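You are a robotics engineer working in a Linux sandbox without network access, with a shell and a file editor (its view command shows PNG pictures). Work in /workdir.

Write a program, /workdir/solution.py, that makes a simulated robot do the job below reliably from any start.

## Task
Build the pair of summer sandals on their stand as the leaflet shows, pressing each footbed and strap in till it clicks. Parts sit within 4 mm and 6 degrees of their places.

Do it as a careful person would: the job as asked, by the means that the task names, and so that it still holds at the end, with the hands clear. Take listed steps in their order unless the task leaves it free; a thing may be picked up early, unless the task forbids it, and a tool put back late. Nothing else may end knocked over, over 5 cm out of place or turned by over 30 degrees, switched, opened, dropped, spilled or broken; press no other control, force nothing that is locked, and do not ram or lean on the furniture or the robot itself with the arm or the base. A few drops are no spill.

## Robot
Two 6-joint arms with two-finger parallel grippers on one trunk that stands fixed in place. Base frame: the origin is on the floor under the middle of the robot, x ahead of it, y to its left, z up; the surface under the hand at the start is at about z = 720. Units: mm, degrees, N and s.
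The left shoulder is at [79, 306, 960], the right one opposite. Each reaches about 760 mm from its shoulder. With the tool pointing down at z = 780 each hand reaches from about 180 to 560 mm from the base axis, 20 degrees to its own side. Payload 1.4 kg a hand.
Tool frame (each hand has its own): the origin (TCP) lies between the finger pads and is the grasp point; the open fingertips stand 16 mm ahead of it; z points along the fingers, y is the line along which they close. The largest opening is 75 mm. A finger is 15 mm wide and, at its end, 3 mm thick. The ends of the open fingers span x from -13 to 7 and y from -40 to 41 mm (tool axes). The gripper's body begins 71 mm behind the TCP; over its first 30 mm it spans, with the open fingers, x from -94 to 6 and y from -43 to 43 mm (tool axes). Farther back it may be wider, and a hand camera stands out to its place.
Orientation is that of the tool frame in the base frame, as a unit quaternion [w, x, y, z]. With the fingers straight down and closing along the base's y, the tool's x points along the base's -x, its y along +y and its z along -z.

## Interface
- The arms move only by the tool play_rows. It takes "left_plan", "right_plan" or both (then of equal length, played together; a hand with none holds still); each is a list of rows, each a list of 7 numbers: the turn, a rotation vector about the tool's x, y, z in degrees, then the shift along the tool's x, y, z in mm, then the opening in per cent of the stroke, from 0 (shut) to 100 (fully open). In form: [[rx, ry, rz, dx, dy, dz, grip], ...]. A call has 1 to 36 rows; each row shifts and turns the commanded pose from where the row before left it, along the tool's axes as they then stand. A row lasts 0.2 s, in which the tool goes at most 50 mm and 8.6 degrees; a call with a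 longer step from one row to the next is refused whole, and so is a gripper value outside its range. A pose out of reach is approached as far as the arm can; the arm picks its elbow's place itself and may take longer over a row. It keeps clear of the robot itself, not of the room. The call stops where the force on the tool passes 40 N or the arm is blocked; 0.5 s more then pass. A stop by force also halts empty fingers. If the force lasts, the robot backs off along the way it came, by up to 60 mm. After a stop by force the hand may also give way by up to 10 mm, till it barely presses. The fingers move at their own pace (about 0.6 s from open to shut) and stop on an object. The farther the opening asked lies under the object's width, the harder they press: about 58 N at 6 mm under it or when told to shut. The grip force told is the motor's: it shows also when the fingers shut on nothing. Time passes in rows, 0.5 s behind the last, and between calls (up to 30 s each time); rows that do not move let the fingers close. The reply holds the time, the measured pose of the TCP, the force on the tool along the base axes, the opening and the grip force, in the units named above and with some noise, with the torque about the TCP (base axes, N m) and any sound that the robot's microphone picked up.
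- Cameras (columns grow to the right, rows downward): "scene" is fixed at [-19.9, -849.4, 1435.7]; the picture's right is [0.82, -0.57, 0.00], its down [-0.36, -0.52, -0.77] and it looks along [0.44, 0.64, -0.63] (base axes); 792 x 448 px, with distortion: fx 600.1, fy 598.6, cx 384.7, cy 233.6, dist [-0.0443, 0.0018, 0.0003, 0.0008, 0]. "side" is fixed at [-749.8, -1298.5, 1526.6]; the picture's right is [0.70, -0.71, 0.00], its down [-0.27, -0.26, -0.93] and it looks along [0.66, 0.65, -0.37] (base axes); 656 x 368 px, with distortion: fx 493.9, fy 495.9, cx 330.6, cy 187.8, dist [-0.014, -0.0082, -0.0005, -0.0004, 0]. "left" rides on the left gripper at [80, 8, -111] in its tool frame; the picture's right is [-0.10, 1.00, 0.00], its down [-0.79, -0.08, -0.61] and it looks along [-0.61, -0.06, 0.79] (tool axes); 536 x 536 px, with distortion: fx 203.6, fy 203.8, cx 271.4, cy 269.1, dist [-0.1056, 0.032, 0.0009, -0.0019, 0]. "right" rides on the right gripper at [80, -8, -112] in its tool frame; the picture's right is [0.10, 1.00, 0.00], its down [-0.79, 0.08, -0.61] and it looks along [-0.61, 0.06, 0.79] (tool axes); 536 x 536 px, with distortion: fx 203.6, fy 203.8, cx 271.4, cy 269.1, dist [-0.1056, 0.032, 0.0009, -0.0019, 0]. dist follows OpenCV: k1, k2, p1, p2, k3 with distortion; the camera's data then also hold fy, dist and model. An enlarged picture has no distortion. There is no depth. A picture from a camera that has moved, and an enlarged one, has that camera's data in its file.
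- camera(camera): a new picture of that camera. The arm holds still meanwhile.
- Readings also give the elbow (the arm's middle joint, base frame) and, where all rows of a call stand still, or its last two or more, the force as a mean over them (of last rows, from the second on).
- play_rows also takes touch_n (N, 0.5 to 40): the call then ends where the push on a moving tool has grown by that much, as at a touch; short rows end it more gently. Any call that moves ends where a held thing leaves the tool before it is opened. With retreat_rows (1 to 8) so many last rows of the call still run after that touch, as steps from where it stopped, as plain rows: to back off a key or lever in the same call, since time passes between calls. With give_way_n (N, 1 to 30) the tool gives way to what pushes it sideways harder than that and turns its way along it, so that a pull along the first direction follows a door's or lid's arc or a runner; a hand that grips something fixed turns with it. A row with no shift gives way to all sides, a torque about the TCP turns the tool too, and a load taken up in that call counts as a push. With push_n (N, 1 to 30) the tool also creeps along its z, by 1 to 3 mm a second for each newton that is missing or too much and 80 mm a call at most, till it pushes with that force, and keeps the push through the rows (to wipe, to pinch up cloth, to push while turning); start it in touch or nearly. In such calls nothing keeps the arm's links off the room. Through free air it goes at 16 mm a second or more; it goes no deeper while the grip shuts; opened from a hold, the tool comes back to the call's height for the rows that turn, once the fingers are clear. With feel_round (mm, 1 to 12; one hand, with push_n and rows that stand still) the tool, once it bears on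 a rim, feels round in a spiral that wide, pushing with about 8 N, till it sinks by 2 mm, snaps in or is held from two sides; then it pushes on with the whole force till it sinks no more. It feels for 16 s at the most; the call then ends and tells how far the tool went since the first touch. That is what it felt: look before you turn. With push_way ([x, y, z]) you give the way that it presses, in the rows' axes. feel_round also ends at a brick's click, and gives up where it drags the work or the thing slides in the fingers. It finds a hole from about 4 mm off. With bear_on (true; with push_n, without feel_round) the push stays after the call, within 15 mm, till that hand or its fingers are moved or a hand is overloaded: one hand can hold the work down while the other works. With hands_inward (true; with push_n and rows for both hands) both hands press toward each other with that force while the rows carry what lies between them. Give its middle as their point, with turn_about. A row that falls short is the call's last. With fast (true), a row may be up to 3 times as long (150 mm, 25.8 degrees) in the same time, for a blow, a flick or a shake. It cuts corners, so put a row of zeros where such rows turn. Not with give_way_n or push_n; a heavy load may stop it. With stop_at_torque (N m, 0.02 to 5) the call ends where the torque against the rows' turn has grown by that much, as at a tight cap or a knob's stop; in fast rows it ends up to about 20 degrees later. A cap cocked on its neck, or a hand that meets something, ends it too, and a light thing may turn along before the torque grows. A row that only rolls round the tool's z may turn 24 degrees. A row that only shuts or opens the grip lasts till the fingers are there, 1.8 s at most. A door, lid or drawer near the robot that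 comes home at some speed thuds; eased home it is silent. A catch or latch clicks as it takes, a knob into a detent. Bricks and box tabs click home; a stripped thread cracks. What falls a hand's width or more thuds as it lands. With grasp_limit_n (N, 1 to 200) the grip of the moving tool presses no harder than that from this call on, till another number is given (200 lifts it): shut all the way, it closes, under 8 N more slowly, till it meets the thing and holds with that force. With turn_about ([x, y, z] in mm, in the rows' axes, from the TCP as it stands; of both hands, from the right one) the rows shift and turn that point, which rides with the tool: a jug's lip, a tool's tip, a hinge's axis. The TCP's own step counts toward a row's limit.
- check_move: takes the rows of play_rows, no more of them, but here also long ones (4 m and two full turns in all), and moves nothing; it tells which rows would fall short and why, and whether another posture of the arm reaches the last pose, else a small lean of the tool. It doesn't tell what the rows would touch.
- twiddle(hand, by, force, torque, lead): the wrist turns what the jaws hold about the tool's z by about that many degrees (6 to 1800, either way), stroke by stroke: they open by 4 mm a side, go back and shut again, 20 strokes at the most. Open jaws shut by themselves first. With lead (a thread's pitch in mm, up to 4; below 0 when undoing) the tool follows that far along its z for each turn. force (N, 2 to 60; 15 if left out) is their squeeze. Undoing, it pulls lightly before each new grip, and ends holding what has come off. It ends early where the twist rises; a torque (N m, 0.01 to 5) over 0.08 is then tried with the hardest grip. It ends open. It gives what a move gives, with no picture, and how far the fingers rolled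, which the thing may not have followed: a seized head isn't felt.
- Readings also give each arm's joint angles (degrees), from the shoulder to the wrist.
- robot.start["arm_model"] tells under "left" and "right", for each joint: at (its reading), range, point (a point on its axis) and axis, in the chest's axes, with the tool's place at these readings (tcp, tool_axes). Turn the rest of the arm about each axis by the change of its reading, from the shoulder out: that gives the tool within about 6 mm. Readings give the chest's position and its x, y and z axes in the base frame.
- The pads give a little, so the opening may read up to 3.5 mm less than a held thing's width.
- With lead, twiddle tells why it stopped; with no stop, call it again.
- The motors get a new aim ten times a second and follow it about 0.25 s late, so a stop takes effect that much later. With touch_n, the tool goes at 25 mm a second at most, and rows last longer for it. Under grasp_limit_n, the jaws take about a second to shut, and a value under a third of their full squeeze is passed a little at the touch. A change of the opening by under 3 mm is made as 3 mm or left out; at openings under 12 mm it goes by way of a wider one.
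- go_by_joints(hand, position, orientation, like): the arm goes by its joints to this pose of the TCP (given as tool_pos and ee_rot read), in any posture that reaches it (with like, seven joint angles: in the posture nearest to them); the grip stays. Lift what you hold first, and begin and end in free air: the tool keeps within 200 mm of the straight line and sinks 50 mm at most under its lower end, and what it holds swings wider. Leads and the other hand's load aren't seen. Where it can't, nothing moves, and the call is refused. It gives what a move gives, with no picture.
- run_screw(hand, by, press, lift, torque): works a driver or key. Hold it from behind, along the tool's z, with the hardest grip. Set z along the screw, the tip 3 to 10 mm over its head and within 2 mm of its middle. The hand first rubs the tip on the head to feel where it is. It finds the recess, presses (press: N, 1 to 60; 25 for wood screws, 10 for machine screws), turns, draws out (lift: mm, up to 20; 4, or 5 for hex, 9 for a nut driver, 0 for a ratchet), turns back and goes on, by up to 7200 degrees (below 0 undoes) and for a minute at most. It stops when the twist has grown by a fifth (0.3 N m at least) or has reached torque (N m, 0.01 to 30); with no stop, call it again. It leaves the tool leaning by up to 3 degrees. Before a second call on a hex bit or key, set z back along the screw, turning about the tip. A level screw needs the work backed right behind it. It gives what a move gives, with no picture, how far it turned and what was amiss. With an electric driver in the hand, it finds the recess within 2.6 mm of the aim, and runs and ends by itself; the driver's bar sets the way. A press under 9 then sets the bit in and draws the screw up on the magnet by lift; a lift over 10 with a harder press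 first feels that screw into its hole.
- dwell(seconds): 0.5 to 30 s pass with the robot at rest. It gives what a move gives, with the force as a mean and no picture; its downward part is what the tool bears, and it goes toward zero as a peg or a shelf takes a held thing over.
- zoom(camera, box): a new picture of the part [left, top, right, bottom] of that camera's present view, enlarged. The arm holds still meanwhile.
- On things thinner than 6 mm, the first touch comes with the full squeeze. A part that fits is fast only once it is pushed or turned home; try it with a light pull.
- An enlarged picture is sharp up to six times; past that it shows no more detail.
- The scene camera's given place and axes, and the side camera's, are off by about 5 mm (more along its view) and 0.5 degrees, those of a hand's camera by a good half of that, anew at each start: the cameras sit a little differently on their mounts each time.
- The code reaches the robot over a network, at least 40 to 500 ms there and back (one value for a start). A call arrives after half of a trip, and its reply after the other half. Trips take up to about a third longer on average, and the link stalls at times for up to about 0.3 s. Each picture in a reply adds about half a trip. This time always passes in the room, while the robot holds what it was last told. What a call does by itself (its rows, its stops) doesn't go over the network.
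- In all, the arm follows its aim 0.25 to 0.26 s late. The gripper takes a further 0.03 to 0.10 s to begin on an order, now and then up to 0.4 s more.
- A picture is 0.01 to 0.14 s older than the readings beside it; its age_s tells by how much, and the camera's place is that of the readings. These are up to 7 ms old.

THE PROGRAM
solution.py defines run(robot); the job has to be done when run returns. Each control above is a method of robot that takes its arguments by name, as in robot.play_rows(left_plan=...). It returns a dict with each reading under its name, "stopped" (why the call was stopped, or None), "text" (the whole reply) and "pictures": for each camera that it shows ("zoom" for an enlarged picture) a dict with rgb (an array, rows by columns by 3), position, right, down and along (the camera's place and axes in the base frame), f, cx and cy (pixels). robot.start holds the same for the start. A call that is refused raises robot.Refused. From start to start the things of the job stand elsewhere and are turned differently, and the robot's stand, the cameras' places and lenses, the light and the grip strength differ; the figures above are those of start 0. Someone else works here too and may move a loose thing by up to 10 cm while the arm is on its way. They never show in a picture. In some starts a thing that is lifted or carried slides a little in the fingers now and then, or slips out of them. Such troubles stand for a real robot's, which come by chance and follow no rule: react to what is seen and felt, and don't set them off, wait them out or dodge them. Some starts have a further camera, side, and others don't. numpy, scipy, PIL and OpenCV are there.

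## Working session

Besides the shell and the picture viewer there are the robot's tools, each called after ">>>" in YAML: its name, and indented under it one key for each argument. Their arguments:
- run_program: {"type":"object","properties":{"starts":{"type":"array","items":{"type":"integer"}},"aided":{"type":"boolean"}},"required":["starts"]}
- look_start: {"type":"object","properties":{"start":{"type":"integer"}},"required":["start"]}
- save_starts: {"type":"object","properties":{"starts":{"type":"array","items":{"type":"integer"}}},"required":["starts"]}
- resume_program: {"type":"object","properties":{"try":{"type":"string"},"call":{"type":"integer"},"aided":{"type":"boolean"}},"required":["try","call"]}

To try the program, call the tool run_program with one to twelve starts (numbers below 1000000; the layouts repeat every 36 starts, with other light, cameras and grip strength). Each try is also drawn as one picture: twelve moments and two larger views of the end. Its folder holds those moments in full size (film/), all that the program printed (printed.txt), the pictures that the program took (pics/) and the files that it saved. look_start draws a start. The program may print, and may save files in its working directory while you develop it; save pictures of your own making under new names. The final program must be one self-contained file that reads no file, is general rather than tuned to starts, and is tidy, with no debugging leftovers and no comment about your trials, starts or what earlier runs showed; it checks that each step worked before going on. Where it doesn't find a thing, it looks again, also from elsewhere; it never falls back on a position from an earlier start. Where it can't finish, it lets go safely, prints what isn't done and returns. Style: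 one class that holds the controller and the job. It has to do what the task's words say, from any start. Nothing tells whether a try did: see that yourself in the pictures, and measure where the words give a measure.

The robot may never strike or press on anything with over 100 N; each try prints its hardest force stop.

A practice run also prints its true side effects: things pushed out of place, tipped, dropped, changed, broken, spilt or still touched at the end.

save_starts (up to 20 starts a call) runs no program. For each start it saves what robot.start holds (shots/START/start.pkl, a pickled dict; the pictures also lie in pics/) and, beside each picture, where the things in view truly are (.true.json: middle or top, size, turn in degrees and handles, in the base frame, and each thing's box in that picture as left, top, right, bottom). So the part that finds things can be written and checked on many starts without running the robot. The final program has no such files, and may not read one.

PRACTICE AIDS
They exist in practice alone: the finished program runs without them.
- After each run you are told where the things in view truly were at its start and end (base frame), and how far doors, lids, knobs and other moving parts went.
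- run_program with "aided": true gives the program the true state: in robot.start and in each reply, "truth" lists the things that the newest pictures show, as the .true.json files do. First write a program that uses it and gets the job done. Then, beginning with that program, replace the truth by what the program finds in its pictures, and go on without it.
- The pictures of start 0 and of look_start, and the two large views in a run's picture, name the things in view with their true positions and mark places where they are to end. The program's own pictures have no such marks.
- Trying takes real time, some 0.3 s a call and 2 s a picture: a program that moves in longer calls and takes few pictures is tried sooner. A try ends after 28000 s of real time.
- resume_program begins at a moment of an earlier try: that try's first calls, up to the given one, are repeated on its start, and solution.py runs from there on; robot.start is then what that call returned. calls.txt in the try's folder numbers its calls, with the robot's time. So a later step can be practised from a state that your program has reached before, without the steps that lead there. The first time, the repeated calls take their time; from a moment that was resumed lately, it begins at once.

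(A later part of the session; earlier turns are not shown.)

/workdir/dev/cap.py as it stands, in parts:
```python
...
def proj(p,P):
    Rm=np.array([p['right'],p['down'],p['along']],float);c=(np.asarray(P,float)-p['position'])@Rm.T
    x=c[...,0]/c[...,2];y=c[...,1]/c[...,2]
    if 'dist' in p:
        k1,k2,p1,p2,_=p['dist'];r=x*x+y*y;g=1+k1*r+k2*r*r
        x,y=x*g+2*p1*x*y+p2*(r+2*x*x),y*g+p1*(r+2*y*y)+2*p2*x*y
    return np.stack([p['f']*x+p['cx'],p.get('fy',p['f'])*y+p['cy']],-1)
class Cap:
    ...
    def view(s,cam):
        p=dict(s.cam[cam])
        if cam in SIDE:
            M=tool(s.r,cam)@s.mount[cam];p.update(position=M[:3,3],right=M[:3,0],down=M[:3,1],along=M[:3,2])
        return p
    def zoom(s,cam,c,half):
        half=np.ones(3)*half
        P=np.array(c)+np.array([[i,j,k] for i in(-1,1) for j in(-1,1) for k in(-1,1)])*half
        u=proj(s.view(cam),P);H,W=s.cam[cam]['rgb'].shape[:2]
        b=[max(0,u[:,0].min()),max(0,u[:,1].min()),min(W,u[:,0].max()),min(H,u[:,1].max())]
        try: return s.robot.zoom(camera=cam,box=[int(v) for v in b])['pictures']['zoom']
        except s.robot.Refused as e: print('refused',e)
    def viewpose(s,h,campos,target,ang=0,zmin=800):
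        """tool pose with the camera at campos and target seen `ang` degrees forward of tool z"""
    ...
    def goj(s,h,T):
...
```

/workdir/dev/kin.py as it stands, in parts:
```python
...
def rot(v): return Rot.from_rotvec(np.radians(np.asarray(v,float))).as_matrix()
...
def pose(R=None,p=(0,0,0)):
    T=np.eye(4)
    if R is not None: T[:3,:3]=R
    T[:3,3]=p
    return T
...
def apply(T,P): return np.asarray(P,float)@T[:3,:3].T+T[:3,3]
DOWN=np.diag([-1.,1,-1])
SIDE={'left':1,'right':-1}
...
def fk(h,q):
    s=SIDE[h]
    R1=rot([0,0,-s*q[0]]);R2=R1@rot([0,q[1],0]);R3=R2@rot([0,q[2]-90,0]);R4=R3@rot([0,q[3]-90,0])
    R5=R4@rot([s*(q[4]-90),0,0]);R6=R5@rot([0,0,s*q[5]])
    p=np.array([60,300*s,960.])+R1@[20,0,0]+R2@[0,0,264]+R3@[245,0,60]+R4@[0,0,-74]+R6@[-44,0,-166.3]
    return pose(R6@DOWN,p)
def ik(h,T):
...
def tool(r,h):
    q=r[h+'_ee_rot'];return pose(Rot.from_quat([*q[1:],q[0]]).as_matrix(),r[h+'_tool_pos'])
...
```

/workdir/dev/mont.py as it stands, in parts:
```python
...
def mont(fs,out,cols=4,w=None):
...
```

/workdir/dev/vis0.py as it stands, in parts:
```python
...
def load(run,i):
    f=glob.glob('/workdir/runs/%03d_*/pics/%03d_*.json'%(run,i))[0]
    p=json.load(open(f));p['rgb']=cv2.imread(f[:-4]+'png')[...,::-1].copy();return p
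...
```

```bash
cd /workdir; cat dev/cap.py dev/vis0.py dev/fit0.py; cat solution.py
```

```text
from kin import *
def proj(p,P):
    Rm=np.array([p['right'],p['down'],p['along']],float);c=(np.asarray(P,float)-p['position'])@Rm.T
    x=c[...,0]/c[...,2];y=c[...,1]/c[...,2]
    if 'dist' in p:
        k1,k2,p1,p2,_=p['dist'];r=x*x+y*y;g=1+k1*r+k2*r*r
        x,y=x*g+2*p1*x*y+p2*(r+2*x*x),y*g+p1*(r+2*y*y)+2*p2*x*y
    return np.stack([p['f']*x+p['cx'],p.get('fy',p['f'])*y+p['cy']],-1)
class Cap:
    def __init__(s,robot):
        s.robot=robot;s.r=robot.start;s.C={h:tool(s.r,h) for h in SIDE};s.g={h:100 for h in SIDE}
        s.cam={k:v for k,v in robot.start.get('pictures',{}).items()}
        s.mount={}
        for h in SIDE:
            if h in s.cam:
                p=s.cam[h];s.mount[h]=inv(s.C[h])@pose(np.array([p['right'],p['down'],p['along']]).T,p['position'])
    def go(s,h,T,g=None,**kw):
        q,m=ik(h,T)
        if m<0 or (q<LO).any() or (q>HI).any(): print('unreach',h,T[:3,3],q,m);return False
        if g is not None: s.g[h]=g
        R=rows(s.C[h],T,s.g[h])
        for i in range(0,len(R),36): s.r=s.robot.play_rows(**{h+'_plan':R[i:i+36]},**kw)
        s.C[h]=T
        if s.r['stopped']: print('stopped',s.r['stopped'])
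        return True
    def view(s,cam):
        p=dict(s.cam[cam])
        if cam in SIDE:
            M=tool(s.r,cam)@s.mount[cam];p.update(position=M[:3,3],right=M[:3,0],down=M[:3,1],along=M[:3,2])
        return p
    def zoom(s,cam,c,half):
        half=np.ones(3)*half
        P=np.array(c)+np.array([[i,j,k] for i in(-1,1) for j in(-1,1) for k in(-1,1)])*half
        u=proj(s.view(cam),P);H,W=s.cam[cam]['rgb'].shape[:2]
        b=[max(0,u[:,0].min()),max(0,u[:,1].min()),min(W,u[:,0].max()),min(H,u[:,1].max())]
        try: return s.robot.zoom(camera=cam,box=[int(v) for v in b])['pictures']['zoom']
        except s.robot.Refused as e: print('refused',e)
    def viewpose(s,h,campos,target,ang=0,zmin=800):
        """tool pose with the camera at campos and target seen `ang` degrees forward of tool z"""
        campos=np.array(campos,float);d=np.array(target)-campos;d/=np.linalg.norm(d)
        best=None;q0=ik(h,s.C[h])[0]
        for side in (0,-15,15,-30,30):
          for a in (ang,ang+8,ang-6):
            u=np.array([-np.sin(np.radians(a)),np.sin(np.radians(side)),1.]);u[2]=np.sqrt(1-u[0]**2-u[1]**2)
            for spin in range(-180,180,10):
                ax=np.cross(DOWN@u,d);n=np.linalg.norm(ax)
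                R=rot(d*spin)@rot(ax/max(n,1e-9)*np.degrees(np.arctan2(n,DOWN@u@d)))@DOWN
                T=pose(R,campos-R@s.mount[h][:3,3]);q,m=ik(h,T)
                if m<8 or (q<LO+4).any() or (q>HI-4).any() or T[2,3]<zmin or T[0,3]>600 or abs(q[4]-90)>50 or R[2,2]>-0.4: continue
                cost=abs(side)*3+abs(a-ang)*3+abs(q[5])*.3+abs(q[4]-90)
                if best is None or cost<best[0]: best=(cost,T)
        if best is None: print('noview',campos,target)
    def goj(s,h,T):
        q0=ik(h,s.C[h])[0];q1=ik(h,T)[0]
        n=int(np.abs(q1-q0).max()/4)+1
        P=[fk(h,q0+(q1-q0)*i/n) for i in range(n+1)];P[0]=s.C[h]
        lift=max(0,835-min(p[2,3] for p in P[1:-1])) if n>2 else 0
        R=[]
        for a,b in zip(P,P[1:]): R+=rows(a,b,s.g[h])
        for i in range(0,len(R),36): s.r=s.robot.play_rows(**{h+'_plan':R[i:i+36]})
        s.C[h]=T
        if s.r['stopped']: print('stopped',s.r['stopped'])
import json,glob,cv2
from kin import *
from scipy.optimize import least_squares
from scipy import ndimage as ndi
def load(run,i):
    f=glob.glob('/workdir/runs/%03d_*/pics/%03d_*.json'%(run,i))[0]
    p=json.load(open(f));p['rgb']=cv2.imread(f[:-4]+'png')[...,::-1].copy();return p
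def campose(p):
    u,_,v=np.linalg.svd(np.array([p['right'],p['down'],p['along']],float).T);return pose(u@v,p['position'])
def px(p,T,P):
    c=apply(T,P);x=c[...,0]/c[...,2];y=c[...,1]/c[...,2]
    if 'dist' in p:
        k1,k2,p1,p2,_=p['dist'];r=x*x+y*y;g=1+k1*r+k2*r*r
        x,y=x*g+2*p1*x*y+p2*(r+2*x*x),y*g+p1*(r+2*y*y)+2*p2*x*y
    return np.stack([p['f']*x+p['cx']-.5,p.get('fy',p['f'])*y+p['cy']-.5],-1)
def ortho(p,T,x0,x1,y0,y1,z,res):
    """T: object->camera. rows run -y (y1 on top), columns +x"""
    X,Y=np.meshgrid(np.arange(x0,x1,res),np.arange(y1,y0,-res))
    u=px(p,T,np.stack([X,Y,X*0+z],-1)).astype(np.float32)
    return cv2.remap(p['rgb'],u[...,0],u[...,1],cv2.INTER_CUBIC)
def grid(im,x0,y1,res,step=10):
    im=im.copy();H,W=im.shape[:2];o=im.copy()
    for x in np.arange(np.ceil(x0/step)*step,x0+W*res,step):
        c=int(round((x-x0)/res));cv2.line(o,(c,0),(c,H),(0,255,255),1)
    for y in np.arange(np.floor(y1/step)*step,y1-H*res,-step):
        c=int(round((y1-y)/res));cv2.line(o,(0,c),(W,c),(0,255,255),1)
    im=cv2.addWeighted(im,.8,o,.2,0)
    for x in np.arange(np.ceil(x0/step)*step,x0+W*res,step): cv2.putText(im,'%d'%x,(int((x-x0)/res)-8,10),0,.33,(255,255,0))
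    for y in np.arange(np.floor(y1/step)*step,y1-H*res,-step): cv2.putText(im,'%d'%y,(0,int((y1-y)/res)+3),0,.33,(255,255,0))
    return im
def save(im,f='/tmp/a.png'): cv2.imwrite(f,np.ascontiguousarray(im[...,::-1]))
def objpose(c,yaw): return pose(rot([0,0,yaw]),c)
def bump(T,v): return T@pose(rot(v[:3]),v[3:6])
def logim(p,s=0.8):
    if 'L' not in p: p['L']=cv2.GaussianBlur(np.log(p['rgb'].astype(np.float32)+12),(0,0),s)
    return p['L']
def profile(p,u,n,R):
    d=np.arange(-R,R+.01,.5);t=np.stack([-n[:,1],n[:,0]],1);L=logim(p);acc=0
    for k in(-1.5,0,1.5):
        X=(u[:,None]+d[None,:,None]*n[:,None]+k*t[:,None]).astype(np.float32)
        acc=acc+cv2.remap(L,X[...,0],X[...,1],cv2.INTER_LINEAR,borderMode=cv2.BORDER_REPLICATE)/3
    return d,np.gradient(acc,.5,axis=1)
def polyline(V,step,closed=True,trim=0):
    V=np.asarray(V,float);A=V if closed else V[:-1];B=np.roll(V,-1,0) if closed else V[1:]
    P=[];D=[]
    for a,b in zip(A,B):
        l=np.linalg.norm(b-a);n=max(1,int(round(l/step))) if np.isscalar(step) and step>0 else int(-step)
        for i in range(n): P.append(a+(b-a)*(i+.5)/n);D.append((b-a)/l)
    return np.array(P),np.array(D)
def measure(p,T,P,D,R,sig,w=None):
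    u=px(p,T,P);t=px(p,T,P+.1*D)-u;t/=np.linalg.norm(t,axis=1,keepdims=True)+1e-9;n=np.stack([-t[:,1],t[:,0]],1)
    H,W=p['rgb'].shape[:2];ok=(u[:,0]>3)&(u[:,1]>3)&(u[:,0]<W-4)&(u[:,1]<H-4)&(apply(T,P)[:,2]>10)
    d,g=profile(p,np.where(ok[:,None],u,5),n,R)
    e=np.linalg.norm(g,axis=2) if w is None else np.maximum(0,g@np.array(w,float))
    k=np.argmax(e[:,1:-1]*np.exp(-.5*(d[1:-1]/sig)**2),1)+1;i=np.arange(len(k))
    for _ in range(4):
        k=np.clip(k+np.where(e[i,k+1]>e[i,k],1,np.where(e[i,k-1]>e[i,k],-1,0)),1,len(d)-2)
    a,b,c=e[i,k-1],e[i,k],e[i,k+1];off=d[k]+.5*np.clip(.5*(a-c)/np.minimum(a-2*b+c,-1e-9),-.5,.5)
    return u+off[:,None]*n,n,ok*np.clip((b-.01)/.05,0,1)
from bund import *
def skew(v): return np.array([[0,-v[2],v[1]],[v[2],0,-v[0]],[-v[1],v[0],0.]])
def adj(T):
    """twist (deg, mm) in frame B -> frame A, T: B->A"""
    R=T[:3,:3];A=np.zeros((6,6));A[:3,:3]=R;A[3:,3:]=R;A[3:,:3]=skew(T[:3,3])@R*np.pi/180;return A
def twist(T): return np.r_[rvec(T[:3,:3]),T[:3,3]]
def field(p,s):
    k=('F',s)
    if k not in p:
        L=cv2.GaussianBlur(np.log(p['rgb'].astype(np.float32)+12),(0,0),s)
        p[k]=np.stack([cv2.Sobel(L,-1,1,0),cv2.Sobel(L,-1,0,1)],-1)*(s*2.5/8)
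    return p[k]
def score_many(p,Ts,P,D,W,s,c=.08):
    C=np.einsum('hij,nj->hni',Ts[:,:3,:3],P)+Ts[:,None,:3,3];t=np.einsum('hij,nj->hni',Ts[:,:3,:3],D)
    z=np.maximum(C[...,2:],5);u=C[...,:2]/z;t=t[...,:2]-u*t[...,2:];t/=np.linalg.norm(t,axis=-1,keepdims=True)+1e-9
    u=u*p['f']+[p['cx']-.5,p['cy']-.5];H,Wd=p['rgb'].shape[:2]
    ok=(u[...,0]>0)&(u[...,1]>0)&(u[...,0]<Wd-1)&(u[...,1]<H-1)
    G=field(p,s)[np.clip(u[...,1]+.5,0,H-1).astype(int),np.clip(u[...,0]+.5,0,Wd-1).astype(int)]
    g=np.einsum('hnck,nc->hnk',G,W);gn=g[...,1]*t[...,0]-g[...,0]*t[...,1];gt=g[...,0]*t[...,0]+g[...,1]*t[...,1]
    return (ok*np.maximum(0,gn-np.abs(gt))/(np.hypot(gn,gt)+c)).sum(1)
def twists(T,d):
    M=np.tile(np.eye(4),(len(d),1,1));M[:,:3,:3]=Rot.from_rotvec(np.radians(d[:,:3])).as_matrix();M[:,:3,3]=d[:,3:];return M
def search(p,T,P,D,W,sd=(2.5,2.5,2.5,5,5,5),seed=0):
    rng=np.random.default_rng(seed);d=rng.normal(size=(1500,6))*sd
    for s,k in((8,.35),(6,.2),(4,.1),(3,.06),(2,.03),(1.5,.02)):
        sc=score_many(p,twists(T,d)@T,P,D,W,s)-.5*((d/sd)**2).sum(1)*.5
        top=d[np.argsort(-sc)[:20]];d=np.r_[top,np.repeat(top,20,0)+rng.normal(size=(400,6))*sd*k]
    return twists(T,top[:1])[0]@T
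import sys,os,time,pickle
sys.path.insert(0,'/workdir/dev')
from cap import *
def run(robot):
    c=Cap(robot);log=[]
    TR=robot.start['truth']
    st=[t for t in TR if t['name']=='sandal stand'][0];S=np.array(st['centre'])
    rng=np.random.default_rng(int(S[0]))
    def snap(cam,t,half=None):
        if half is None:
            R=np.abs(rot([0,0,t['yaw']]));sz=np.array(t['size'])
            half=R@(sz if t['tilt']<45 else sz[[0,2,1]])/2+(8 if cam not in SIDE else 15)
        p=c.zoom(cam,t['centre'],half)
        if p is not None: log.append(dict(cam=cam,thing=t,pic=p,q=joints(c.r,cam) if cam in SIDE else None,tool=tool(c.r,cam) if cam in SIDE else None,k=len(log)))
    for h in SIDE: c.goj(h,fk(h,[-45,0,95,80,90,0]))
    parts=[t for t in TR if 'size' in t and t['name'] not in('leaflet','teal felt board')]
    for t in parts:
        u=proj(c.view('scene'),t['centre'])
        if 20<u[0]<770 and 20<u[1]<430: snap('scene',t)
    for h in SIDE:
        Q=[]
        while len(Q)<16:
            q=rng.uniform([-20,-20,30,-30,50,-110],[70,70,150,85,130,110]);T=fk(h,q)
            if not 860<T[2,3]<1020 or T[2,2]>-.5: continue
            G=apply(T,[[0,0,16],[-94,60,-71],[-94,-60,-71],[90,0,-111],[-44,0,-240]])
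            if G[:,0].max()>S[0]+170 or G[:,0].min()<190 or G[:,2].min()<850: continue
            d=apply(inv(T),S)-c.mount[h][:3,3]
            if d[2]<50 or not -5<np.degrees(np.arctan2(-d[0],d[2]))<22 or abs(d[1])>.6*d[2] or np.linalg.norm(d)>430: continue
            Q.append(q)
        q0=ik(h,c.C[h])[0]
        while Q:
            i=int(np.argmin([np.abs((q-q0)*[1,1,1,1,1,.5]).sum() for q in Q]));q0=Q.pop(i);T=fk(h,q0)
            c.goj(h,T);snap(h,st)
            cand=[]
            for t in parts:
                d=apply(inv(T),t['centre'])-c.mount[h][:3,3]
                if t is not st and d[2]>50 and -8<np.degrees(np.arctan2(-d[0],d[2]))<25 and abs(d[1])<1.1*d[2]: cand.append((np.linalg.norm(d),len(cand),t))
            for _,_,t in sorted(cand)[:2]: snap(h,t)
        c.goj(h,fk(h,[-45,0,95,80,90,0]))
    pickle.dump((log,c.mount,TR),open('log.pkl','wb'))
```

View /workdir/start0/pics/000_scene.png

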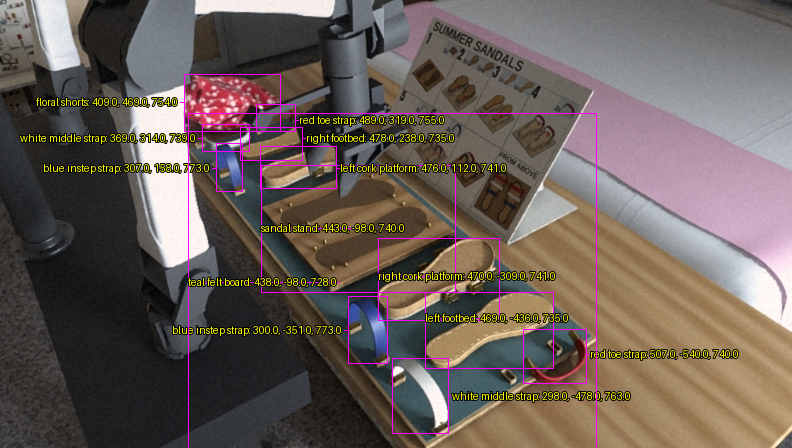

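```bash
cd /workdir; cat dev/m5.py dev/m6.py dev/m7.py dev/bund.py; python3 - <<'E'
import pickle
S=pickle.load(open('shots/0/start.pkl','rb'))
print(S.keys())
E
cat shots/0/pics/000_scene.true.json | head -c 3500
```

```text
from fit0 import *
import pickle
src=open('m3.py').read().split('def cols')[0];exec(src)
def chain(h,q,x):
    s=SIDE[h];q=q+x['off']+x['sagq']
    L=[pose(rot([0,0,-s*q[0]]),[60,300*s,960.]),pose(rot([0,q[1],0]),[20,0,0]),pose(rot([0,q[2]-90,0]),[0,0,264]),pose(rot([0,q[3]-90,0]),[245,0,60]),pose(rot([s*(q[4]-90),0,0]),[0,0,-74]),pose(rot([0,0,s*q[5]]))]
    T=np.eye(4)
    for i,l in enumerate(L):
        if 'dh' in x: T=T@pose(None,l[:3,3]);T=bump(T,x['dh'][6*i:6*i+6])@pose(l[:3,:3])
        else: T=T@l
    return T@pose(DOWN,[-44,0,-166.3])
SD=dict(off=np.ones(6)*2,mount=np.array([.4,.4,.4,3,3,4]),world=np.array([.3,.4,.4,.3]),sag=np.ones(4)*.5,dh=np.tile([.3,.3,.3,1,1,1],6),back=np.ones(6)*.3,tilt=np.ones(2),gain=np.ones(6),gs=np.ones(3)*.3)
Z=dict(off=np.zeros(6),sagq=np.zeros(6))
def model(e,x):
    h=e['cam'];x=dict(x);x['sagq']=np.zeros(6)
    if 'sag' in x: x['sagq'][1:5]=x['sag']*e['g'][1:5]
    if 'gs' in x: x['sagq'][3:5]+=x['gs'][:2]*np.tanh(e['g'][3:5]/.05)
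    if 'back' in x: x['sagq']+=x['back']*e['dir']
    if 'gain' in x: x['sagq']+=x['gain']*np.radians(e['q']-[20,20,100,45,90,0])
    C=bump(chain(h,e['q'],x)@e['M'],x['mount']);W=pose(None,[450,-50,740])
    return bump(W,np.r_[x.get('tilt',[0,0]),x['world']])@inv(W)@C
for names in (['off','mount','world'],['off','mount','world','tilt'],['off','mount','world','tilt','sag'],['off','mount','world','tilt','sag','back'],['off','mount','world','tilt','sag','gain'],['off','mount','world','tilt','sag','dh']):
  print(names);allr=[]
  for s in (7,20,10,15):
    for h in SIDE:
        E=[e for k,e in O.items() if k[0]==s and e['cam']==h];prev=np.array([-45,0,95,80,90,0.])
        for e in E: e['g']=grav(h,e['q']);e['dir']=np.sign(e['q']-prev);prev=e['q'];e['M']=inv(fk(h,e['q']))@e['Cr']
        sd=np.concatenate([SD[n] for n in names]);cut=np.cumsum([len(SD[n]) for n in names])[:-1]
        un=lambda v:dict(zip(names,np.split(v*sd,cut)));w=1/np.array([.05,.05,.05,.3,.3,.3])
        def err(v):
            x=un(v);return np.array([np.r_[rvec(e['Cw'][:3,:3]@C[:3,:3].T),e['Cw'][:3,3]-C[:3,3]] for e in E for C in [model(e,x)]])
        r=least_squares(lambda v:np.r_[(err(v)*w).ravel(),v],np.zeros(len(sd)),max_nfev=5);e_=err(r.x);allr.append(e_)
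        if len(names)==5: print('  ',s,h,np.sqrt((e_**2).mean(0)),' '.join(str(v) for v in un(r.x).values()))
  print('  all',np.sqrt((np.concatenate(allr)**2).mean(0)))
from fit0 import *
import pickle,sys
V=np.load('Vprint2.npy');VN=vnormals(V)
def planes(H):
    H=np.asarray(H,float);F=np.array([[0,1,2,3],[4,5,6,7],[0,1,5,4],[1,2,6,5],[2,3,7,6],[3,0,4,7]])
    Q=H[:,F];n=np.cross(Q[:,:,2]-Q[:,:,0],Q[:,:,3]-Q[:,:,1]);n/=np.linalg.norm(n,axis=-1,keepdims=True)
    c=Q.mean(2);n*=np.sign(((c-H.mean(1)[:,None])*n).sum(-1))[...,None];return n,(n*c).sum(-1)
def hidden(pl,cam,P,shrink=.35):
    n,d=pl;a=np.einsum('mkj,nj->nmk',n,P)-d+shrink;b=np.einsum('mkj,nj->nmk',n,cam-P)
    t=-a/np.where(np.abs(b)<1e-9,1e-9,b);t0=np.where(b<0,t,0).max(2);t1=np.where(b>=0,t,1).min(2);return (t0<t1).any(1)
def prism(Q,z0,z1): return np.r_[np.c_[Q,[z0]*4],np.c_[Q,[z1]*4]]
def rect(cx,cy,hx,hy): return np.array([[cx-hx,cy-hy],[cx+hx,cy-hy],[cx+hx,cy+hy],[cx-hx,cy+hy]])
def slabs(V,z0,z1): return [prism(np.array([V[i],V[i+1],V[38-i],V[39-i]]),z0,z1) for i in range(19)]
def groups(name):
    O=pickle.load(open('views.pkl','rb'));G=[]
    for s in (7,20,10,15):
        log,mount,TR=pickle.load(open(f'/workdir/runs/008_start{s}/log.pkl','rb'));last={}
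        for e in log:
            if (s,e['k']) in O: last[e['cam']]=O[s,e['k']]['Cw']
            elif e['thing']['name']=='sandal stand': last.pop(e['cam'],None)
            t=e['thing']
            if name in t['name'] and e['cam'] in last:
                G.append(dict(C=last[e['cam']],pics=[e['pic']],t=t,side=-1 if 'left' in t['name'] else 1,key=(s,e['k'],e['cam'])))
    return G
def facing(P,D,cam): return ((cam-P)*np.c_[D[:,1],-D[:,0],0*D[:,0]]).sum(1)/np.linalg.norm(cam-P,axis=1)
def flat(cs):
    k=[np.ones(len(c[0]))*c[2]>0 for c in cs]
    return np.concatenate([c[0][m] for c,m in zip(cs,k)]),np.concatenate([c[1][m] for c,m in zip(cs,k)])
def vis(g,cs,H):
    key=g['T'].tobytes()
    if g.get('vk')!=key:
        pl=planes(H);cam=inv(g['T'])[:3,3];g['vk']=key;g['vis']=[~hidden(pl,cam,c[0]) for c in cs]
    return [(c[0],c[1],c[2]*v,c[3]) for c,v in zip(cs,g['vis'])]
names='xb0 xb1 yb xw0 xw1 yw xr0 xr1 yr zs hx hy ix iy off1 off2 z2 zsole offsole'.split()
th=np.r_[np.zeros(40),-35.2,41.4,-7,-49.2,48.3,39,-53,40.7,81,21,4.8,10.6,3.7,9.5,-1.1,-3.3,21,3,0]
def plat(th,g):
    s=g['side'];Vo=V+VN*th[:40,None];cam=inv(g['T'])[:3,3];k=th[40:];m=lambda X:(X*[s,1])[::s]
    cs=[]
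    P,D=ring(m(Vo),24,2);f=facing(P,D,cam);cs.append((P,D,(f<0)*1.,None))
    P,D=ring(m(Vo+VN*k[14]),24,2);cs.append((P,D,(f>.2)*.3,None))
    P,D=ring(m(Vo+VN*k[18]),0,2);cs.append((P,D,(f>.2)*1.,None))
    P,D=ring(m(Vo+VN*k[18]),k[17],2);cs.append((P,D,(f>.3)*1.,(.7,0,-.7)));cs[-1]=(P,-D,cs[-1][2],(.7,0,-.7))
    H=slabs(m(Vo) if s>0 else (Vo*[s,1]),0,24)
    for i in range(3):
        for j in range(2):
            P,D=ring(rect(s*k[3*i+j],k[3*i+2],k[10],k[11]),k[9],6);keep=np.tile([0,0,1,1,0,0,0,1,1,1,1,0],2);cs.append((P,D,keep*1.,None))
            P,D=ring(rect(s*k[3*i+j],k[3*i+2],k[12],k[13]),k[9],6);cs.append((P,D,keep*1.,None))
            H.append(prism(rect(s*k[3*i+j],k[3*i+2],k[10],k[11]),1,k[9]))
    return vis(g,cs,H)
if __name__=='__main__':
    G=groups('platform')
    for g in G:
        t=g['t'];g['T']=inv(g['C'])@objpose([*t['centre'][:2],729],t['yaw'])@pose(None,[2.3*g['side'],0,0])
    for g in G:
        cs=plat(th,g);P,D=flat(cs[:1]+cs[2:3]);p=g['pics'][0]
        rng=np.random.default_rng(0);d=rng.normal(size=(600,6))*[.1,.1,.5,1.2,1.2,.3]
        sc=score_many(p,g['T']@twists(g['T'],d),P,D,np.tile([-.7,0,.7],(len(P),1)),1.5);g['T']=bump(g['T'],d[sc.argmax()]);g['sc']=sc.max()/len(P)
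        del p[('F',1.5)]
    G=[g for g in G if g['sc']>.35];print(len(G))
    th=bundle(G,plat,th,np.r_[np.zeros(40),np.ones(15),0,0,1,1],((4,1.5),(3,1.)),False)
    th=bundle(G,plat,th,np.r_[np.ones(40)*.3,np.ones(15),0,0,1,1],((3,1.),),False)
    print(th[:40],dict(zip(names,th[40:].round(2).tolist())))
    pickle.dump((th,[(g['key'],g['T']) for g in G]),open('plat.pkl','wb'))
    from mont import mont
    G.sort(key=lambda g:np.linalg.norm(g['T'][:3,3])/g['pics'][0]['f'])
    mont([draw(g['pics'][0],g['T'],plat(th,g),2) for g in G[:8:2]],'/tmp/a.png',2,900)
from m6 import *
def bed(th,g):
    s=g['side'];Vo=V+VN*(th[:40,None]+th[40]);cam=inv(g['T'])[:3,3];k=th[41:];m=lambda X:(X*[s,1])[::s]
    cs=[]
    P,D=ring(m(Vo+VN*k[0]),12,2);f=facing(P,D,cam);cs.append((P,D,(f<-.75)*1.,(-.7,0,.7)))
    cs.append((P,D,(f>.2)*.3,None))
    P,D=ring(m(Vo),k[1],2);cs.append((P,D,((f<-.05)&(f>-.6))*1.,(-.7,0,.7)));cs.append((P,D,(f>.2)*.3,None))
    P,D=ring(m(Vo),k[2],2);cs.append((P,D,((f>.05)&(f<.5))*1.,(-.7,0,.7)))
    return vis(g,cs,slabs((Vo+VN*k[0])*[s,1],1,11.5))
def strapcurve(a,z0,b,p,n=24):
    t=np.linspace(0,np.pi,400);c,s=np.cos(t),np.sin(t)
    X=np.c_[a*np.sign(c)*np.abs(c)**(2/p),z0+b*np.abs(s)**(2/p)]
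    l=np.r_[0,np.cumsum(np.linalg.norm(np.diff(X,axis=0),axis=1))];u=np.linspace(0,l[-1],n+1)
    return np.c_[np.interp(u,l,X[:,0]),np.interp(u,l,X[:,1])]
if __name__=='__main__':
    G=groups('footbed');th=np.r_[np.zeros(40),-4.5,-1.2,10.8,.5]
    for g in G:
        t=g['t'];g['T']=inv(g['C'])@objpose([*t['centre'][:2],729],t['yaw'])@pose(None,[2.9*g['side'],0,0])
        cs=bed(th,g);P,D=flat([cs[0],cs[2],cs[4]]);p=g['pics'][0]
        rng=np.random.default_rng(0);d=rng.normal(size=(1500,6))*[.1,.1,.6,1.3,1.3,.3]
        sc=score_many(p,g['T']@twists(g['T'],d),P,D,np.tile([-.7,0,.7],(len(P),1)),1.5);g['T']=bump(g['T'],d[sc.argmax()]);g['sc']=sc.max()/len(P)
        del p[('F',1.5)]
    G=[g for g in G if g['sc']>.45];print(len(G))
    th=bundle(G,bed,th,np.r_[np.zeros(40),1,1,1,1],((4,1.5),(3,1.)),False)
    th=bundle(G,bed,th,np.r_[np.ones(40)*.2,1,1,1,1],((3,1.),),False)
    print(th)
    print(np.array([(g['C']@g['T'])[2,3] for g in G]))
    ims=[]
    for i,c,z in((27,[475,-586],740),(23,[339,-599],740)):
        p=load(7,i);ims.append(grid(ortho(p,inv(campose(p))@objpose([*c,0],15 if i==27 else -60),-70,70,-60,60,z,.2),-70,60,.2))
    save(np.hstack(ims))
from vis0 import *
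ST=[(-118,57,76.5),(-112,46.5,86),(-106,41.5,91),(-95,38,95),(-83,36.5,96.5),(-60,40,95.8),(-40,42.5,95.5),(-24,43.5,95.8),(-12,42,96.5),(5,36.5,99.5),(20,30.5,102.5),(33,25,106),(42,22.7,106.7),(60,20.3,104.7),(78,18,101.5),(90,19.3,95.5),(100,22.7,88),(110,29.5,75),(116,38,65),(118,43,59.5)]
V0=np.array([(o,y) for y,i,o in ST]+[(i,y) for y,i,o in ST[::-1]],float)-[65,0]
def vnormals(V):
    e=np.roll(V,-1,0)-V;e/=np.linalg.norm(e,axis=1,keepdims=True);n=np.c_[e[:,1],-e[:,0]]
    m=n+np.roll(n,1,0);return m/(m*n).sum(1,keepdims=True)
N0=vnormals(V0)
def ring(V,z,k=2,closed=True):
    V=np.c_[V,np.ones(len(V))*z] if V.shape[1]==2 else V
    A=V if closed else V[:-1];B=np.roll(V,-1,0) if closed else V[1:]
    t=(np.arange(k)+.5)/k
    P=(A[:,None]+(B-A)[:,None]*t[None,:,None]).reshape(-1,3);D=np.repeat((B-A)/np.linalg.norm(B-A,axis=1,keepdims=True),k,0)
    return P,D
def coarse(p,T,P,D,span=20,step=1.5,yaws=(-3,-1.5,0,1.5,3),sm=1.5):
    L=cv2.GaussianBlur(np.log(p['rgb'].astype(np.float32)+12),(0,0),sm*1.5)
    gx,gy=cv2.Sobel(L,-1,1,0),cv2.Sobel(L,-1,0,1);best=(-1,None);H,W=L.shape[:2]
    for a in yaws:
      for dx in np.arange(-span,span+.1,step):
        for dy in np.arange(-span,span+.1,step):
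            Tv=bump(T,[0,0,a,dx,dy,0]);u=px(p,Tv,P);t=px(p,Tv,P+.1*D)-u;t/=np.linalg.norm(t,axis=1,keepdims=True)
            ok=(u[:,0]>0)&(u[:,1]>0)&(u[:,0]<W-1)&(u[:,1]<H-1);i,j=u[ok,1].astype(int),u[ok,0].astype(int)
            g=gx[i,j]*t[ok,1:]-gy[i,j]*t[ok,:1]
            s=np.minimum(np.abs(g[:,0]-g[:,2]),.6).sum()
            if s>best[0]: best=(s,Tv)
    return best[1]
def bundle(groups,model,th,sd,sched=((10,4),(6,2.5),(4,1.5),(4,1.2)),verbose=True):
    """groups: dicts with T, pics, kind. model(th,g)-> list of (P,D,visible,polarity)"""
    th=np.array(th,float);th0=th.copy();sd=np.array(sd,float);free=np.nonzero(sd>0)[0]
    for R,sig in sched:
        M=[]
        for g in groups:
            cs=model(th,g);m=[]
            for p in g['pics']:
                r=[measure(p,g['T'],P,D,R,sig,pol) for P,D,v,pol in cs]
                m.append([np.concatenate([x[k] for x in r]) for k in range(3)]);m[-1][2]=m[-1][2]*np.concatenate([np.ones(len(c[0]))*c[2] for c in cs])
            M.append(m)
        def res(g,m,th,v):
            P=np.concatenate([c[0] for c in model(th,g)]);T=bump(g['T'],v)
            return np.concatenate([(((px(p,T,P)-a)*n).sum(1))[w>0] for p,(a,n,w) in zip(g['pics'],m)])
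        for it in range(4):
            n=len(free)+6*len(groups);A=np.zeros((n,n));b=np.zeros(n);rs=[]
            for k,(g,m) in enumerate(zip(groups,M)):
                w=np.concatenate([x[2][x[2]>0] for x in m]);r=res(g,m,th,np.zeros(6));rs.append(r)
                J=[]
                for f in free: t=th.copy();t[f]+=1e-3;J.append((res(g,m,t,np.zeros(6))-r)/1e-3)
                for f in range(6): J.append((res(g,m,th,np.eye(6)[f]*1e-3)-r)/1e-3)
                J=np.array(J).T;w=w/(1+(r/(.4*sig))**2);idx=np.r_[np.arange(len(free)),len(free)+6*k+np.arange(6)]
                A[np.ix_(idx,idx)]+=J.T@(J*w[:,None]);b[idx]-=J.T@(w*r)
            i=np.arange(len(free));A[i,i]+=1/sd[free]**2;b[i]-=(th-th0)[free]/sd[free]**2
            A+=np.eye(n)*.02
            d=np.linalg.solve(A,b);th[free]+=d[:len(free)]
            for k,g in enumerate(groups): g['T']=bump(g['T'],d[len(free)+6*k:][:6])
        if verbose: print(R,sig,np.array([np.median(np.abs(r)) for r in rs]))
    return th
def draw(p,T,cs,k=1):
    im=cv2.resize(p['rgb'],None,fx=k,fy=k,interpolation=cv2.INTER_CUBIC)
    for P,D,v,_ in cs:
        for u in px(p,T,P[np.ones(len(P))*v>0]):
            if np.abs(u).max()<5000: cv2.circle(im,tuple(np.round((u+.5)*k-.5).astype(int).tolist()),1,(0,255,0),-1)
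    return im
dict_keys(['stopped', 'text', 't', 'left_tool_pos', 'left_ee_rot', 'left_ft_force', 'left_moment', 'left_opening', 'left_grasp_force', 'left_joint angles', 'left_elbow', 'right_tool_pos', 'right_ee_rot', 'right_ft_force', 'right_moment', 'right_opening', 'right_grasp_force', 'right_joint angles', 'right_elbow', 'chest position', 'chest axes', 'pictures', 'arm_model'])
{"time_s": 0.0, "things": [{"name": "sandal stand", "centre": [443.0, -98.0, 740.0], "size": [262.0, 262.0, 23.0], "yaw": -91.0, "tilt": 0, "foot_top_z": [729.0, 752.0], "box": [261, 165, 455, 292]}, {"name": "left cork platform", "centre": [476.0, 112.0, 741.0], "size": [111.0, 235.0, 24.0], "yaw": -91.0, "tilt": 0, "foot_top_z": [729.0, 753.0], "box": [260, 146, 336, 188]}, {"name": "right cork platform", "centre": [470.0, -309.0, 741.0], "size": [111.0, 235.0, 24.0], "yaw": -91.0, "tilt": 0, "foot_top_z": [729.0, 753.0], "box": [378, 238, 499, 320]}, {"name": "left footbed", "centre": [469.0, -436.0, 735.0], "size": [80.0, 227.0, 12.0], "yaw": -91.0, "tilt": 0, "foot_top_z": [729.0, 741.0], "box": [425, 292, 553, 368]}, {"name": "red toe strap", "centre": [507.0, -540.0, 740.0], "size": [96.0, 20.0, 52.0], "yaw": -1.0, "tilt": 114, "foot_top_z": [720.0, 759.0], "box": [523, 329, 586, 383]}, {"name": "white middle strap", "centre": [369.0, 314.0, 739.0], "size": [100.0, 20.0, 68.0], "yaw": -6.0, "tilt": 90, "foot_top_z": [729.0, 749.0], "box": [202, 124, 249, 151]}, {"name": "blue instep strap", "centre": [300.0, -351.0, 773.0], "size": [79.0, 20.0, 88.0], "yaw": -91.0, "tilt": 0, "foot_top_z": [729.0, 817.0], "box": [348, 296, 387, 363]}, {"name": "right footbed", "centre": [478.0, 238.0, 735.0], "size": [80.0, 227.0, 12.0], "yaw": -91.0, "tilt": 0, "foot_top_z": [729.0, 741.0], "box": [240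, 127, 302, 160]}, {"name": "red toe strap", "centre": [489.0, 319.0, 755.0], "size": [96.0, 20.0, 52.0], "yaw": -1.0, "tilt": 0, "foot_top_z": [729.0, 780.0], "box": [256, 104, 295, 131]}, {"name": "white middle strap", "centre": [298.0, -478.0, 763.0], "size": [100.0, 20.0, 68.0], "yaw": -91.0, "tilt": 0, "foot_top_z": [729.0, 797.0], "box": [392, 358, 448, 433]}, {"name": "blue instep strap", "centre": [307.0, 158.0, 773.0], "size": [79.0, 20.0, 88.0], "yaw": -91.0, "tilt": 0, "foot_top_z": [729.0, 817.0], "box": [216, 143, 242, 191]}, {"name": "floral shorts", "centre": [409.0, 469.0, 754.0], "corners": [[558.0, 431.0, 722.0], [533.0, 550.0, 723.0], [304.0, 524.0, 721.0], [335.0, 376.0, 754.0]], "top_z": 835.0, "own_corners": [[399.0, 423.0, 721.0], [528.0, 432.0, 721.0], [528.0, 536.0, 725.0], [379.0, 562.0, 722.0]], "lies_open": 0.18, "neck": [485.0, 489.0, 721.0], "box": [184, 74, 280, 131]}, {"name": "teal felt board", "centre": [438.0, -98.0, 728.0], "size": [880.0, 330.0, 17.0], "yaw": -91.0, "tilt": 0, "foot_top_z": [720.0, 737.0], "box": [188, 113, 596, 449]}]}
```

```bash
cd /workdir; cat dev/mont.py; ls runs/006_start0/pics | grep png | tr '\n' ' '; python3 - <<'E'
import sys;sys.path.insert(0,'dev')
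from vis0 import *
for i in range(27,53):
    try:
        p=load(6,i);print(i,p['rgb'].shape,round(p['f']),np.round(p['position']),np.round(p['along'],2))
    except Exception as e: print(i,e)
E
tail -40 runs/006_start0/calls.txt | cut -c1-200
```

```text
import sys,glob
from PIL import Image,ImageDraw
def mont(fs,out,cols=4,w=None):
    ims=[Image.open(f).convert('RGB') if isinstance(f,str) else Image.fromarray(f) for f in fs]
    if w: ims=[i.resize((w,int(i.size[1]*w/i.size[0])),Image.LANCZOS) for i in ims]
    W=max(i.size[0] for i in ims);H=max(i.size[1] for i in ims)
    M=Image.new('RGB',(W*min(cols,len(ims)),H*((len(ims)+cols-1)//cols)))
    for j,(i,f) in enumerate(zip(ims,fs)):
        if isinstance(f,str): ImageDraw.Draw(i).text((3,3),f.split('/')[-1][:-4],fill=(255,255,0))
        M.paste(i,((j%cols)*W,(j//cols)*H))
    M.save(out)
if __name__=='__main__':
    run=glob.glob('/workdir/runs/%s_*'%sys.argv[1])[0]
    ids=[]
    for a in sys.argv[4:]:
        if '-' in a: x,y=a.split('-');ids+=range(int(x),int(y)+1)
        else: ids.append(int(a))
    fs=[f for i in ids for f in glob.glob(run+'/pics/%03d_*.png'%i)]
    mont(fs,'/tmp/a.png',int(sys.argv[2]),int(sys.argv[3]) or None)
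000_left.png 000_right.png 000_scene.png 000_side.png 002_right.png 003_zoom.png 004_zoom.png 005_zoom.png 006_zoom.png 009_right.png 010_zoom.png 011_zoom.png 012_zoom.png 013_zoom.png 014_zoom.png 018_right.png 019_zoom.png 020_zoom.png 021_zoom.png 022_zoom.png 023_zoom.png 024_zoom.png 029_zoom.png 032_zoom.png 036_zoom.png 039_zoom.png 043_zoom.png 046_zoom.png 047_zoom.png 048_right.png 052_zoom.png 27 list index out of range
28 list index out of range
29 (447, 792, 3) 1275 [ -20. -849. 1436.] [ 0.44  0.64 -0.63]
30 list index out of range
31 list index out of range
32 (447, 792, 3) 1275 [ -20. -849. 1436.] [ 0.44  0.64 -0.63]
33 list index out of range
34 list index out of range
35 list index out of range
36 (447, 792, 3) 1275 [ -20. -849. 1436.] [ 0.44  0.64 -0.63]
37 list index out of range
38 list index out of range
39 (447, 792, 3) 1275 [ -20. -849. 1436.] [ 0.44  0.64 -0.63]
40 list index out of range
41 list index out of range
42 list index out of range
43 (447, 792, 3) 1275 [ -20. -849. 1436.] [ 0.44  0.64 -0.63]
44 list index out of range
45 list index out of range
46 (447, 792, 3) 1275 [ -20. -849. 1436.] [ 0.44  0.64 -0.63]
47 (536, 536, 3) 836 [ 338. -400. 1010.] [ 0.47  0.39 -0.79]
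48 (536, 536, 3) 204 [ 338. -400. 1010.] [ 0.47  0.39 -0.79]
49 list index out of range
50 list index out of range
51 list index out of range
52 (536, 536, 3) 487 [ 338. -400. 1011.] [ 0.47  0.39 -0.79]
7 5.7 s play_rows
8 5.7 s camera
9 5.9 s zoom
10 6.0 s zoom
11 6.1 s zoom
12 6.2 s zoom
13 6.4 s zoom
14 9.6 s play_rows
15 12.6 s play_rows
16 12.7 s camera
17 12.8 s zoom
18 13.0 s zoom
19 13.1 s zoom
20 13.2 s zoom
21 13.4 s zoom
22 13.7 s zoom
23 16.8 s play_rows
24 17.5 s play_rows
25 18.3 s play_rows
26 18.4 s zoom
27 19.7 s play_rows
28 20.4 s play_rows
29 20.5 s zoom
30 22.8 s play_rows
31 23.6 s play_rows
32 23.6 s zoom
33 24.9 s play_rows
34 25.7 s play_rows
35 25.8 s zoom
36 29.0 s play_rows
37 29.8 s play_rows
38 29.9 s zoom
39 31.1 s play_rows
40 31.9 s play_rows
41 32.1 s zoom
42 32.2 s zoom
43 32.4 s camera
44 33.8 s play_rows
45 34.6 s play_rows
46 34.7 s zoom
```

View /workdir/start0/pics/000_right.png

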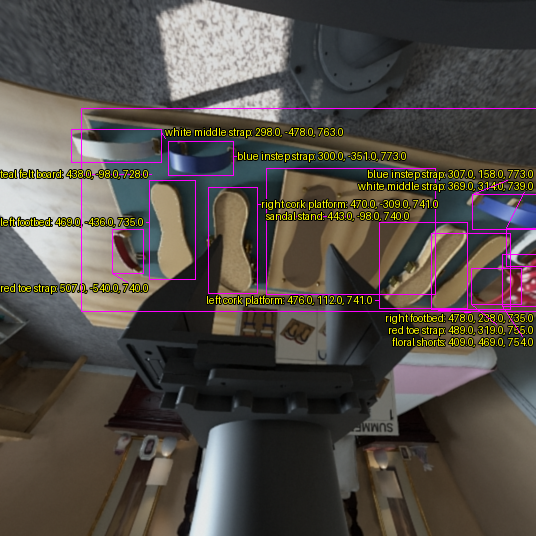

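```bash
cd /workdir; python3 - <<'E'
import sys;sys.path.insert(0,'dev')
from vis0 import *
from mont import mont
a=[load(6,i)['rgb'] for i in (47,52)]
b=[load(6,i)['rgb'][:, 130:666] for i in (32,39)]
g=lambda x:((x/255.)**.6*255).astype(np.uint8)
mont([g(x) for x in a+b],'/tmp/a.png',2)
E
```

```text
(no output)
```

View /tmp/a.png

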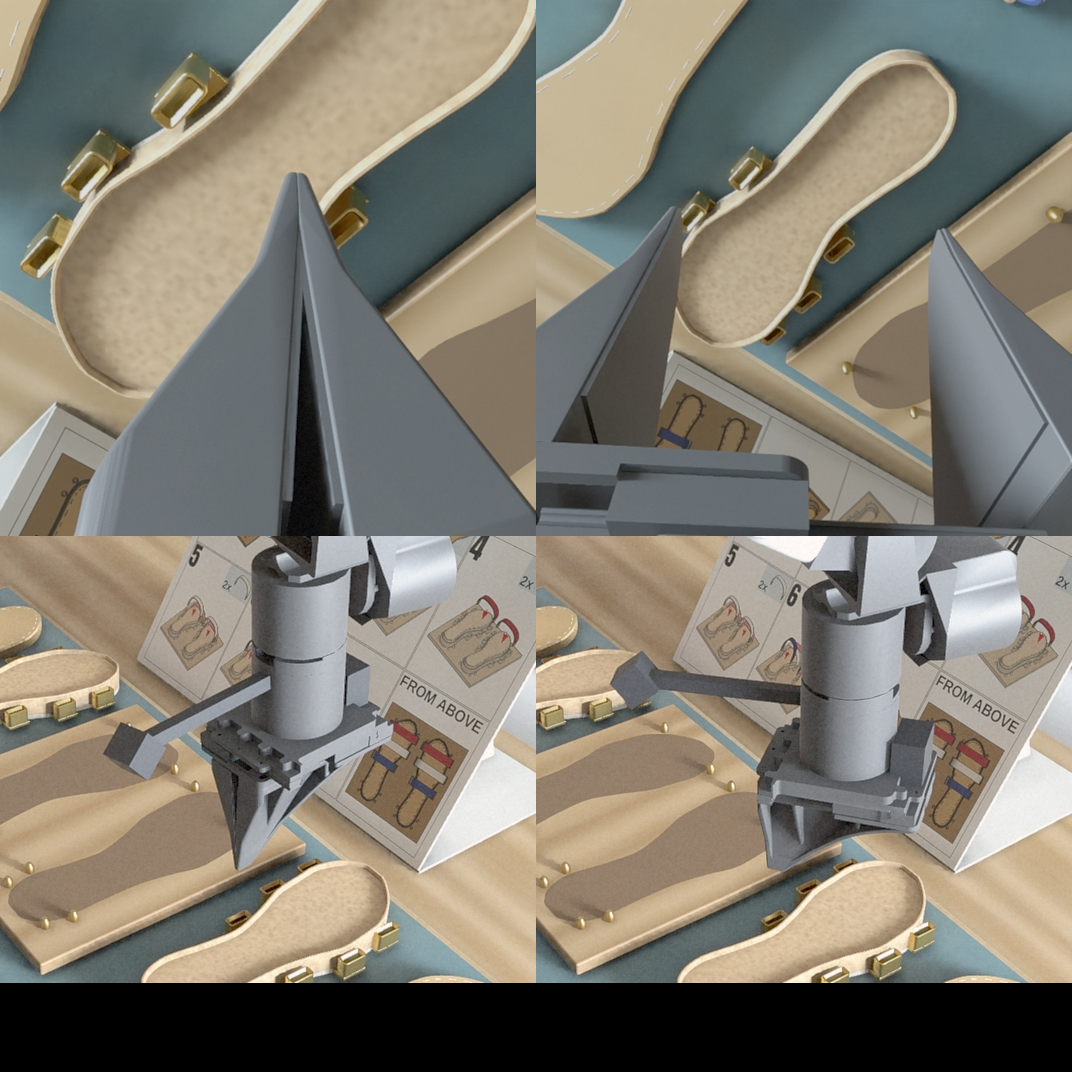

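```bash
cd /workdir; cat > solution.py <<'E'
import sys,os,time,pickle
sys.path.insert(0,'/workdir/dev')
from cap import *
def run(robot):
    c=Cap(robot);log=[]
    TR=robot.start['truth']
    st=[t for t in TR if t['name']=='sandal stand'][0];S=np.array(st['centre'])
    def snap(cam,tag,box=None,c_=None,half=None):
        p=robot.zoom(camera=cam,box=box)['pictures']['zoom'] if box else c.zoom(cam,c_,half)
        if p is not None: log.append(dict(cam=cam,tag=tag,pic=p,r={k:v for k,v in c.r.items() if k not in('pictures','text')}))
    for h in SIDE:
        c.goj(h,pose(rot([0,0,0])@DOWN,[S[0]-90,S[1]+SIDE[h]*150,830]))
        for g in (100,65,30,0):
            c.g[h]=g;c.r=robot.play_rows(**{h+'_plan':[[0,0,0,0,0,0,g]]*5})
            snap(h,'own',[178,205,358,385])
            if g in(100,0):
                for s in ((-1,1) if g else (0,)):
                    u=proj(c.view(h),apply(tool(c.r,h),[5,s*40,0]));snap(h,'tip',[int(u[0]-45),int(u[1]-40),int(u[0]+45),int(u[1]+50)])
        c.g[h]=100
        c.goj(h,fk(h,[-45,0,95,80,90,0]))
    if S[0]==443:
        for roll,g in((0,100),(90,100),(0,0),(90,0),(-90,100)):
            T=pose(rot([0,0,roll+20])@DOWN,[400,-120,880]);c.g['right']=g;c.goj('right',T)
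            c.r=robot.play_rows(right_plan=[[0,0,0,0,0,0,g]]*4)
            V=c.viewpose('left',[330,90,935],[400,-120,915],ang=15,zmin=800) if 0 else None
            d=np.array([.34,-.94,0]);R=np.array([[0,0,1.],np.cross(d,[0,0,1.]),d]).T
            R=np.array([np.cross(np.cross(d,[0,0,-1.]),d),np.cross(d,np.cross(np.cross(d,[0,0,-1.]),d)),d]).T@rot([0,15,0])
            cam=np.array([400,-120,905])-d*260
            T=pose(R,cam-R@c.mount['left'][:3,3])
            print(ik('left',T))
            if roll==0 and g==100: c.goj('left',T)
            snap('left','other',c_=[400,-120,915],half=55)
    pickle.dump((log,c.mount,TR),open('log.pkl','wb'))
E
python3 - <<'E'
import sys;sys.path.insert(0,'/workdir/dev')
from kin import *
d=np.array([.34,-.94,0])
x=np.cross(np.cross(d,[0,0,-1.]),d)
for a in (15,0,-15):
  for z in (905,):
    R=np.array([x,np.cross(d,x),d]).T@rot([0,a,0])
    cam=np.array([400,-120,z])-d*260
    T=pose(R,cam-R@[80,8,-111]);print(R,T[:3,3],ik('left',T))
E
```

```text
[[-0.09  0.94  0.33]
 [ 0.24  0.34 -0.91]
 [-0.97  0.   -0.26]] [347.58   1.43 953.51] (array([ 33.75,   0.22, 143.4 , -35.22,  55.08, -10.78]), np.float64(296.3399738471604))
[[ 0.    0.94  0.34]
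 [ 0.    0.34 -0.94]
 [-1.    0.    0.  ]] [341.83  17.34 984.94] (array([ 29.28,   0.95, 153.47, -64.41,  49.19,  -0.  ]), np.float64(338.0870437233572))
[[ 0.09  0.94  0.33]
 [-0.24  0.34 -0.91]
 [-0.97  0.    0.26]] [ 333.5    40.36 1010.92] (array([  24.49,   11.84,  160.29, -103.08,   46.36,   14.81]), np.float64(367.1471417245623))
```

```bash
cd /workdir; sed -i 's/-d\*260/-d*330/' solution.py
```

```text
(no output)
```

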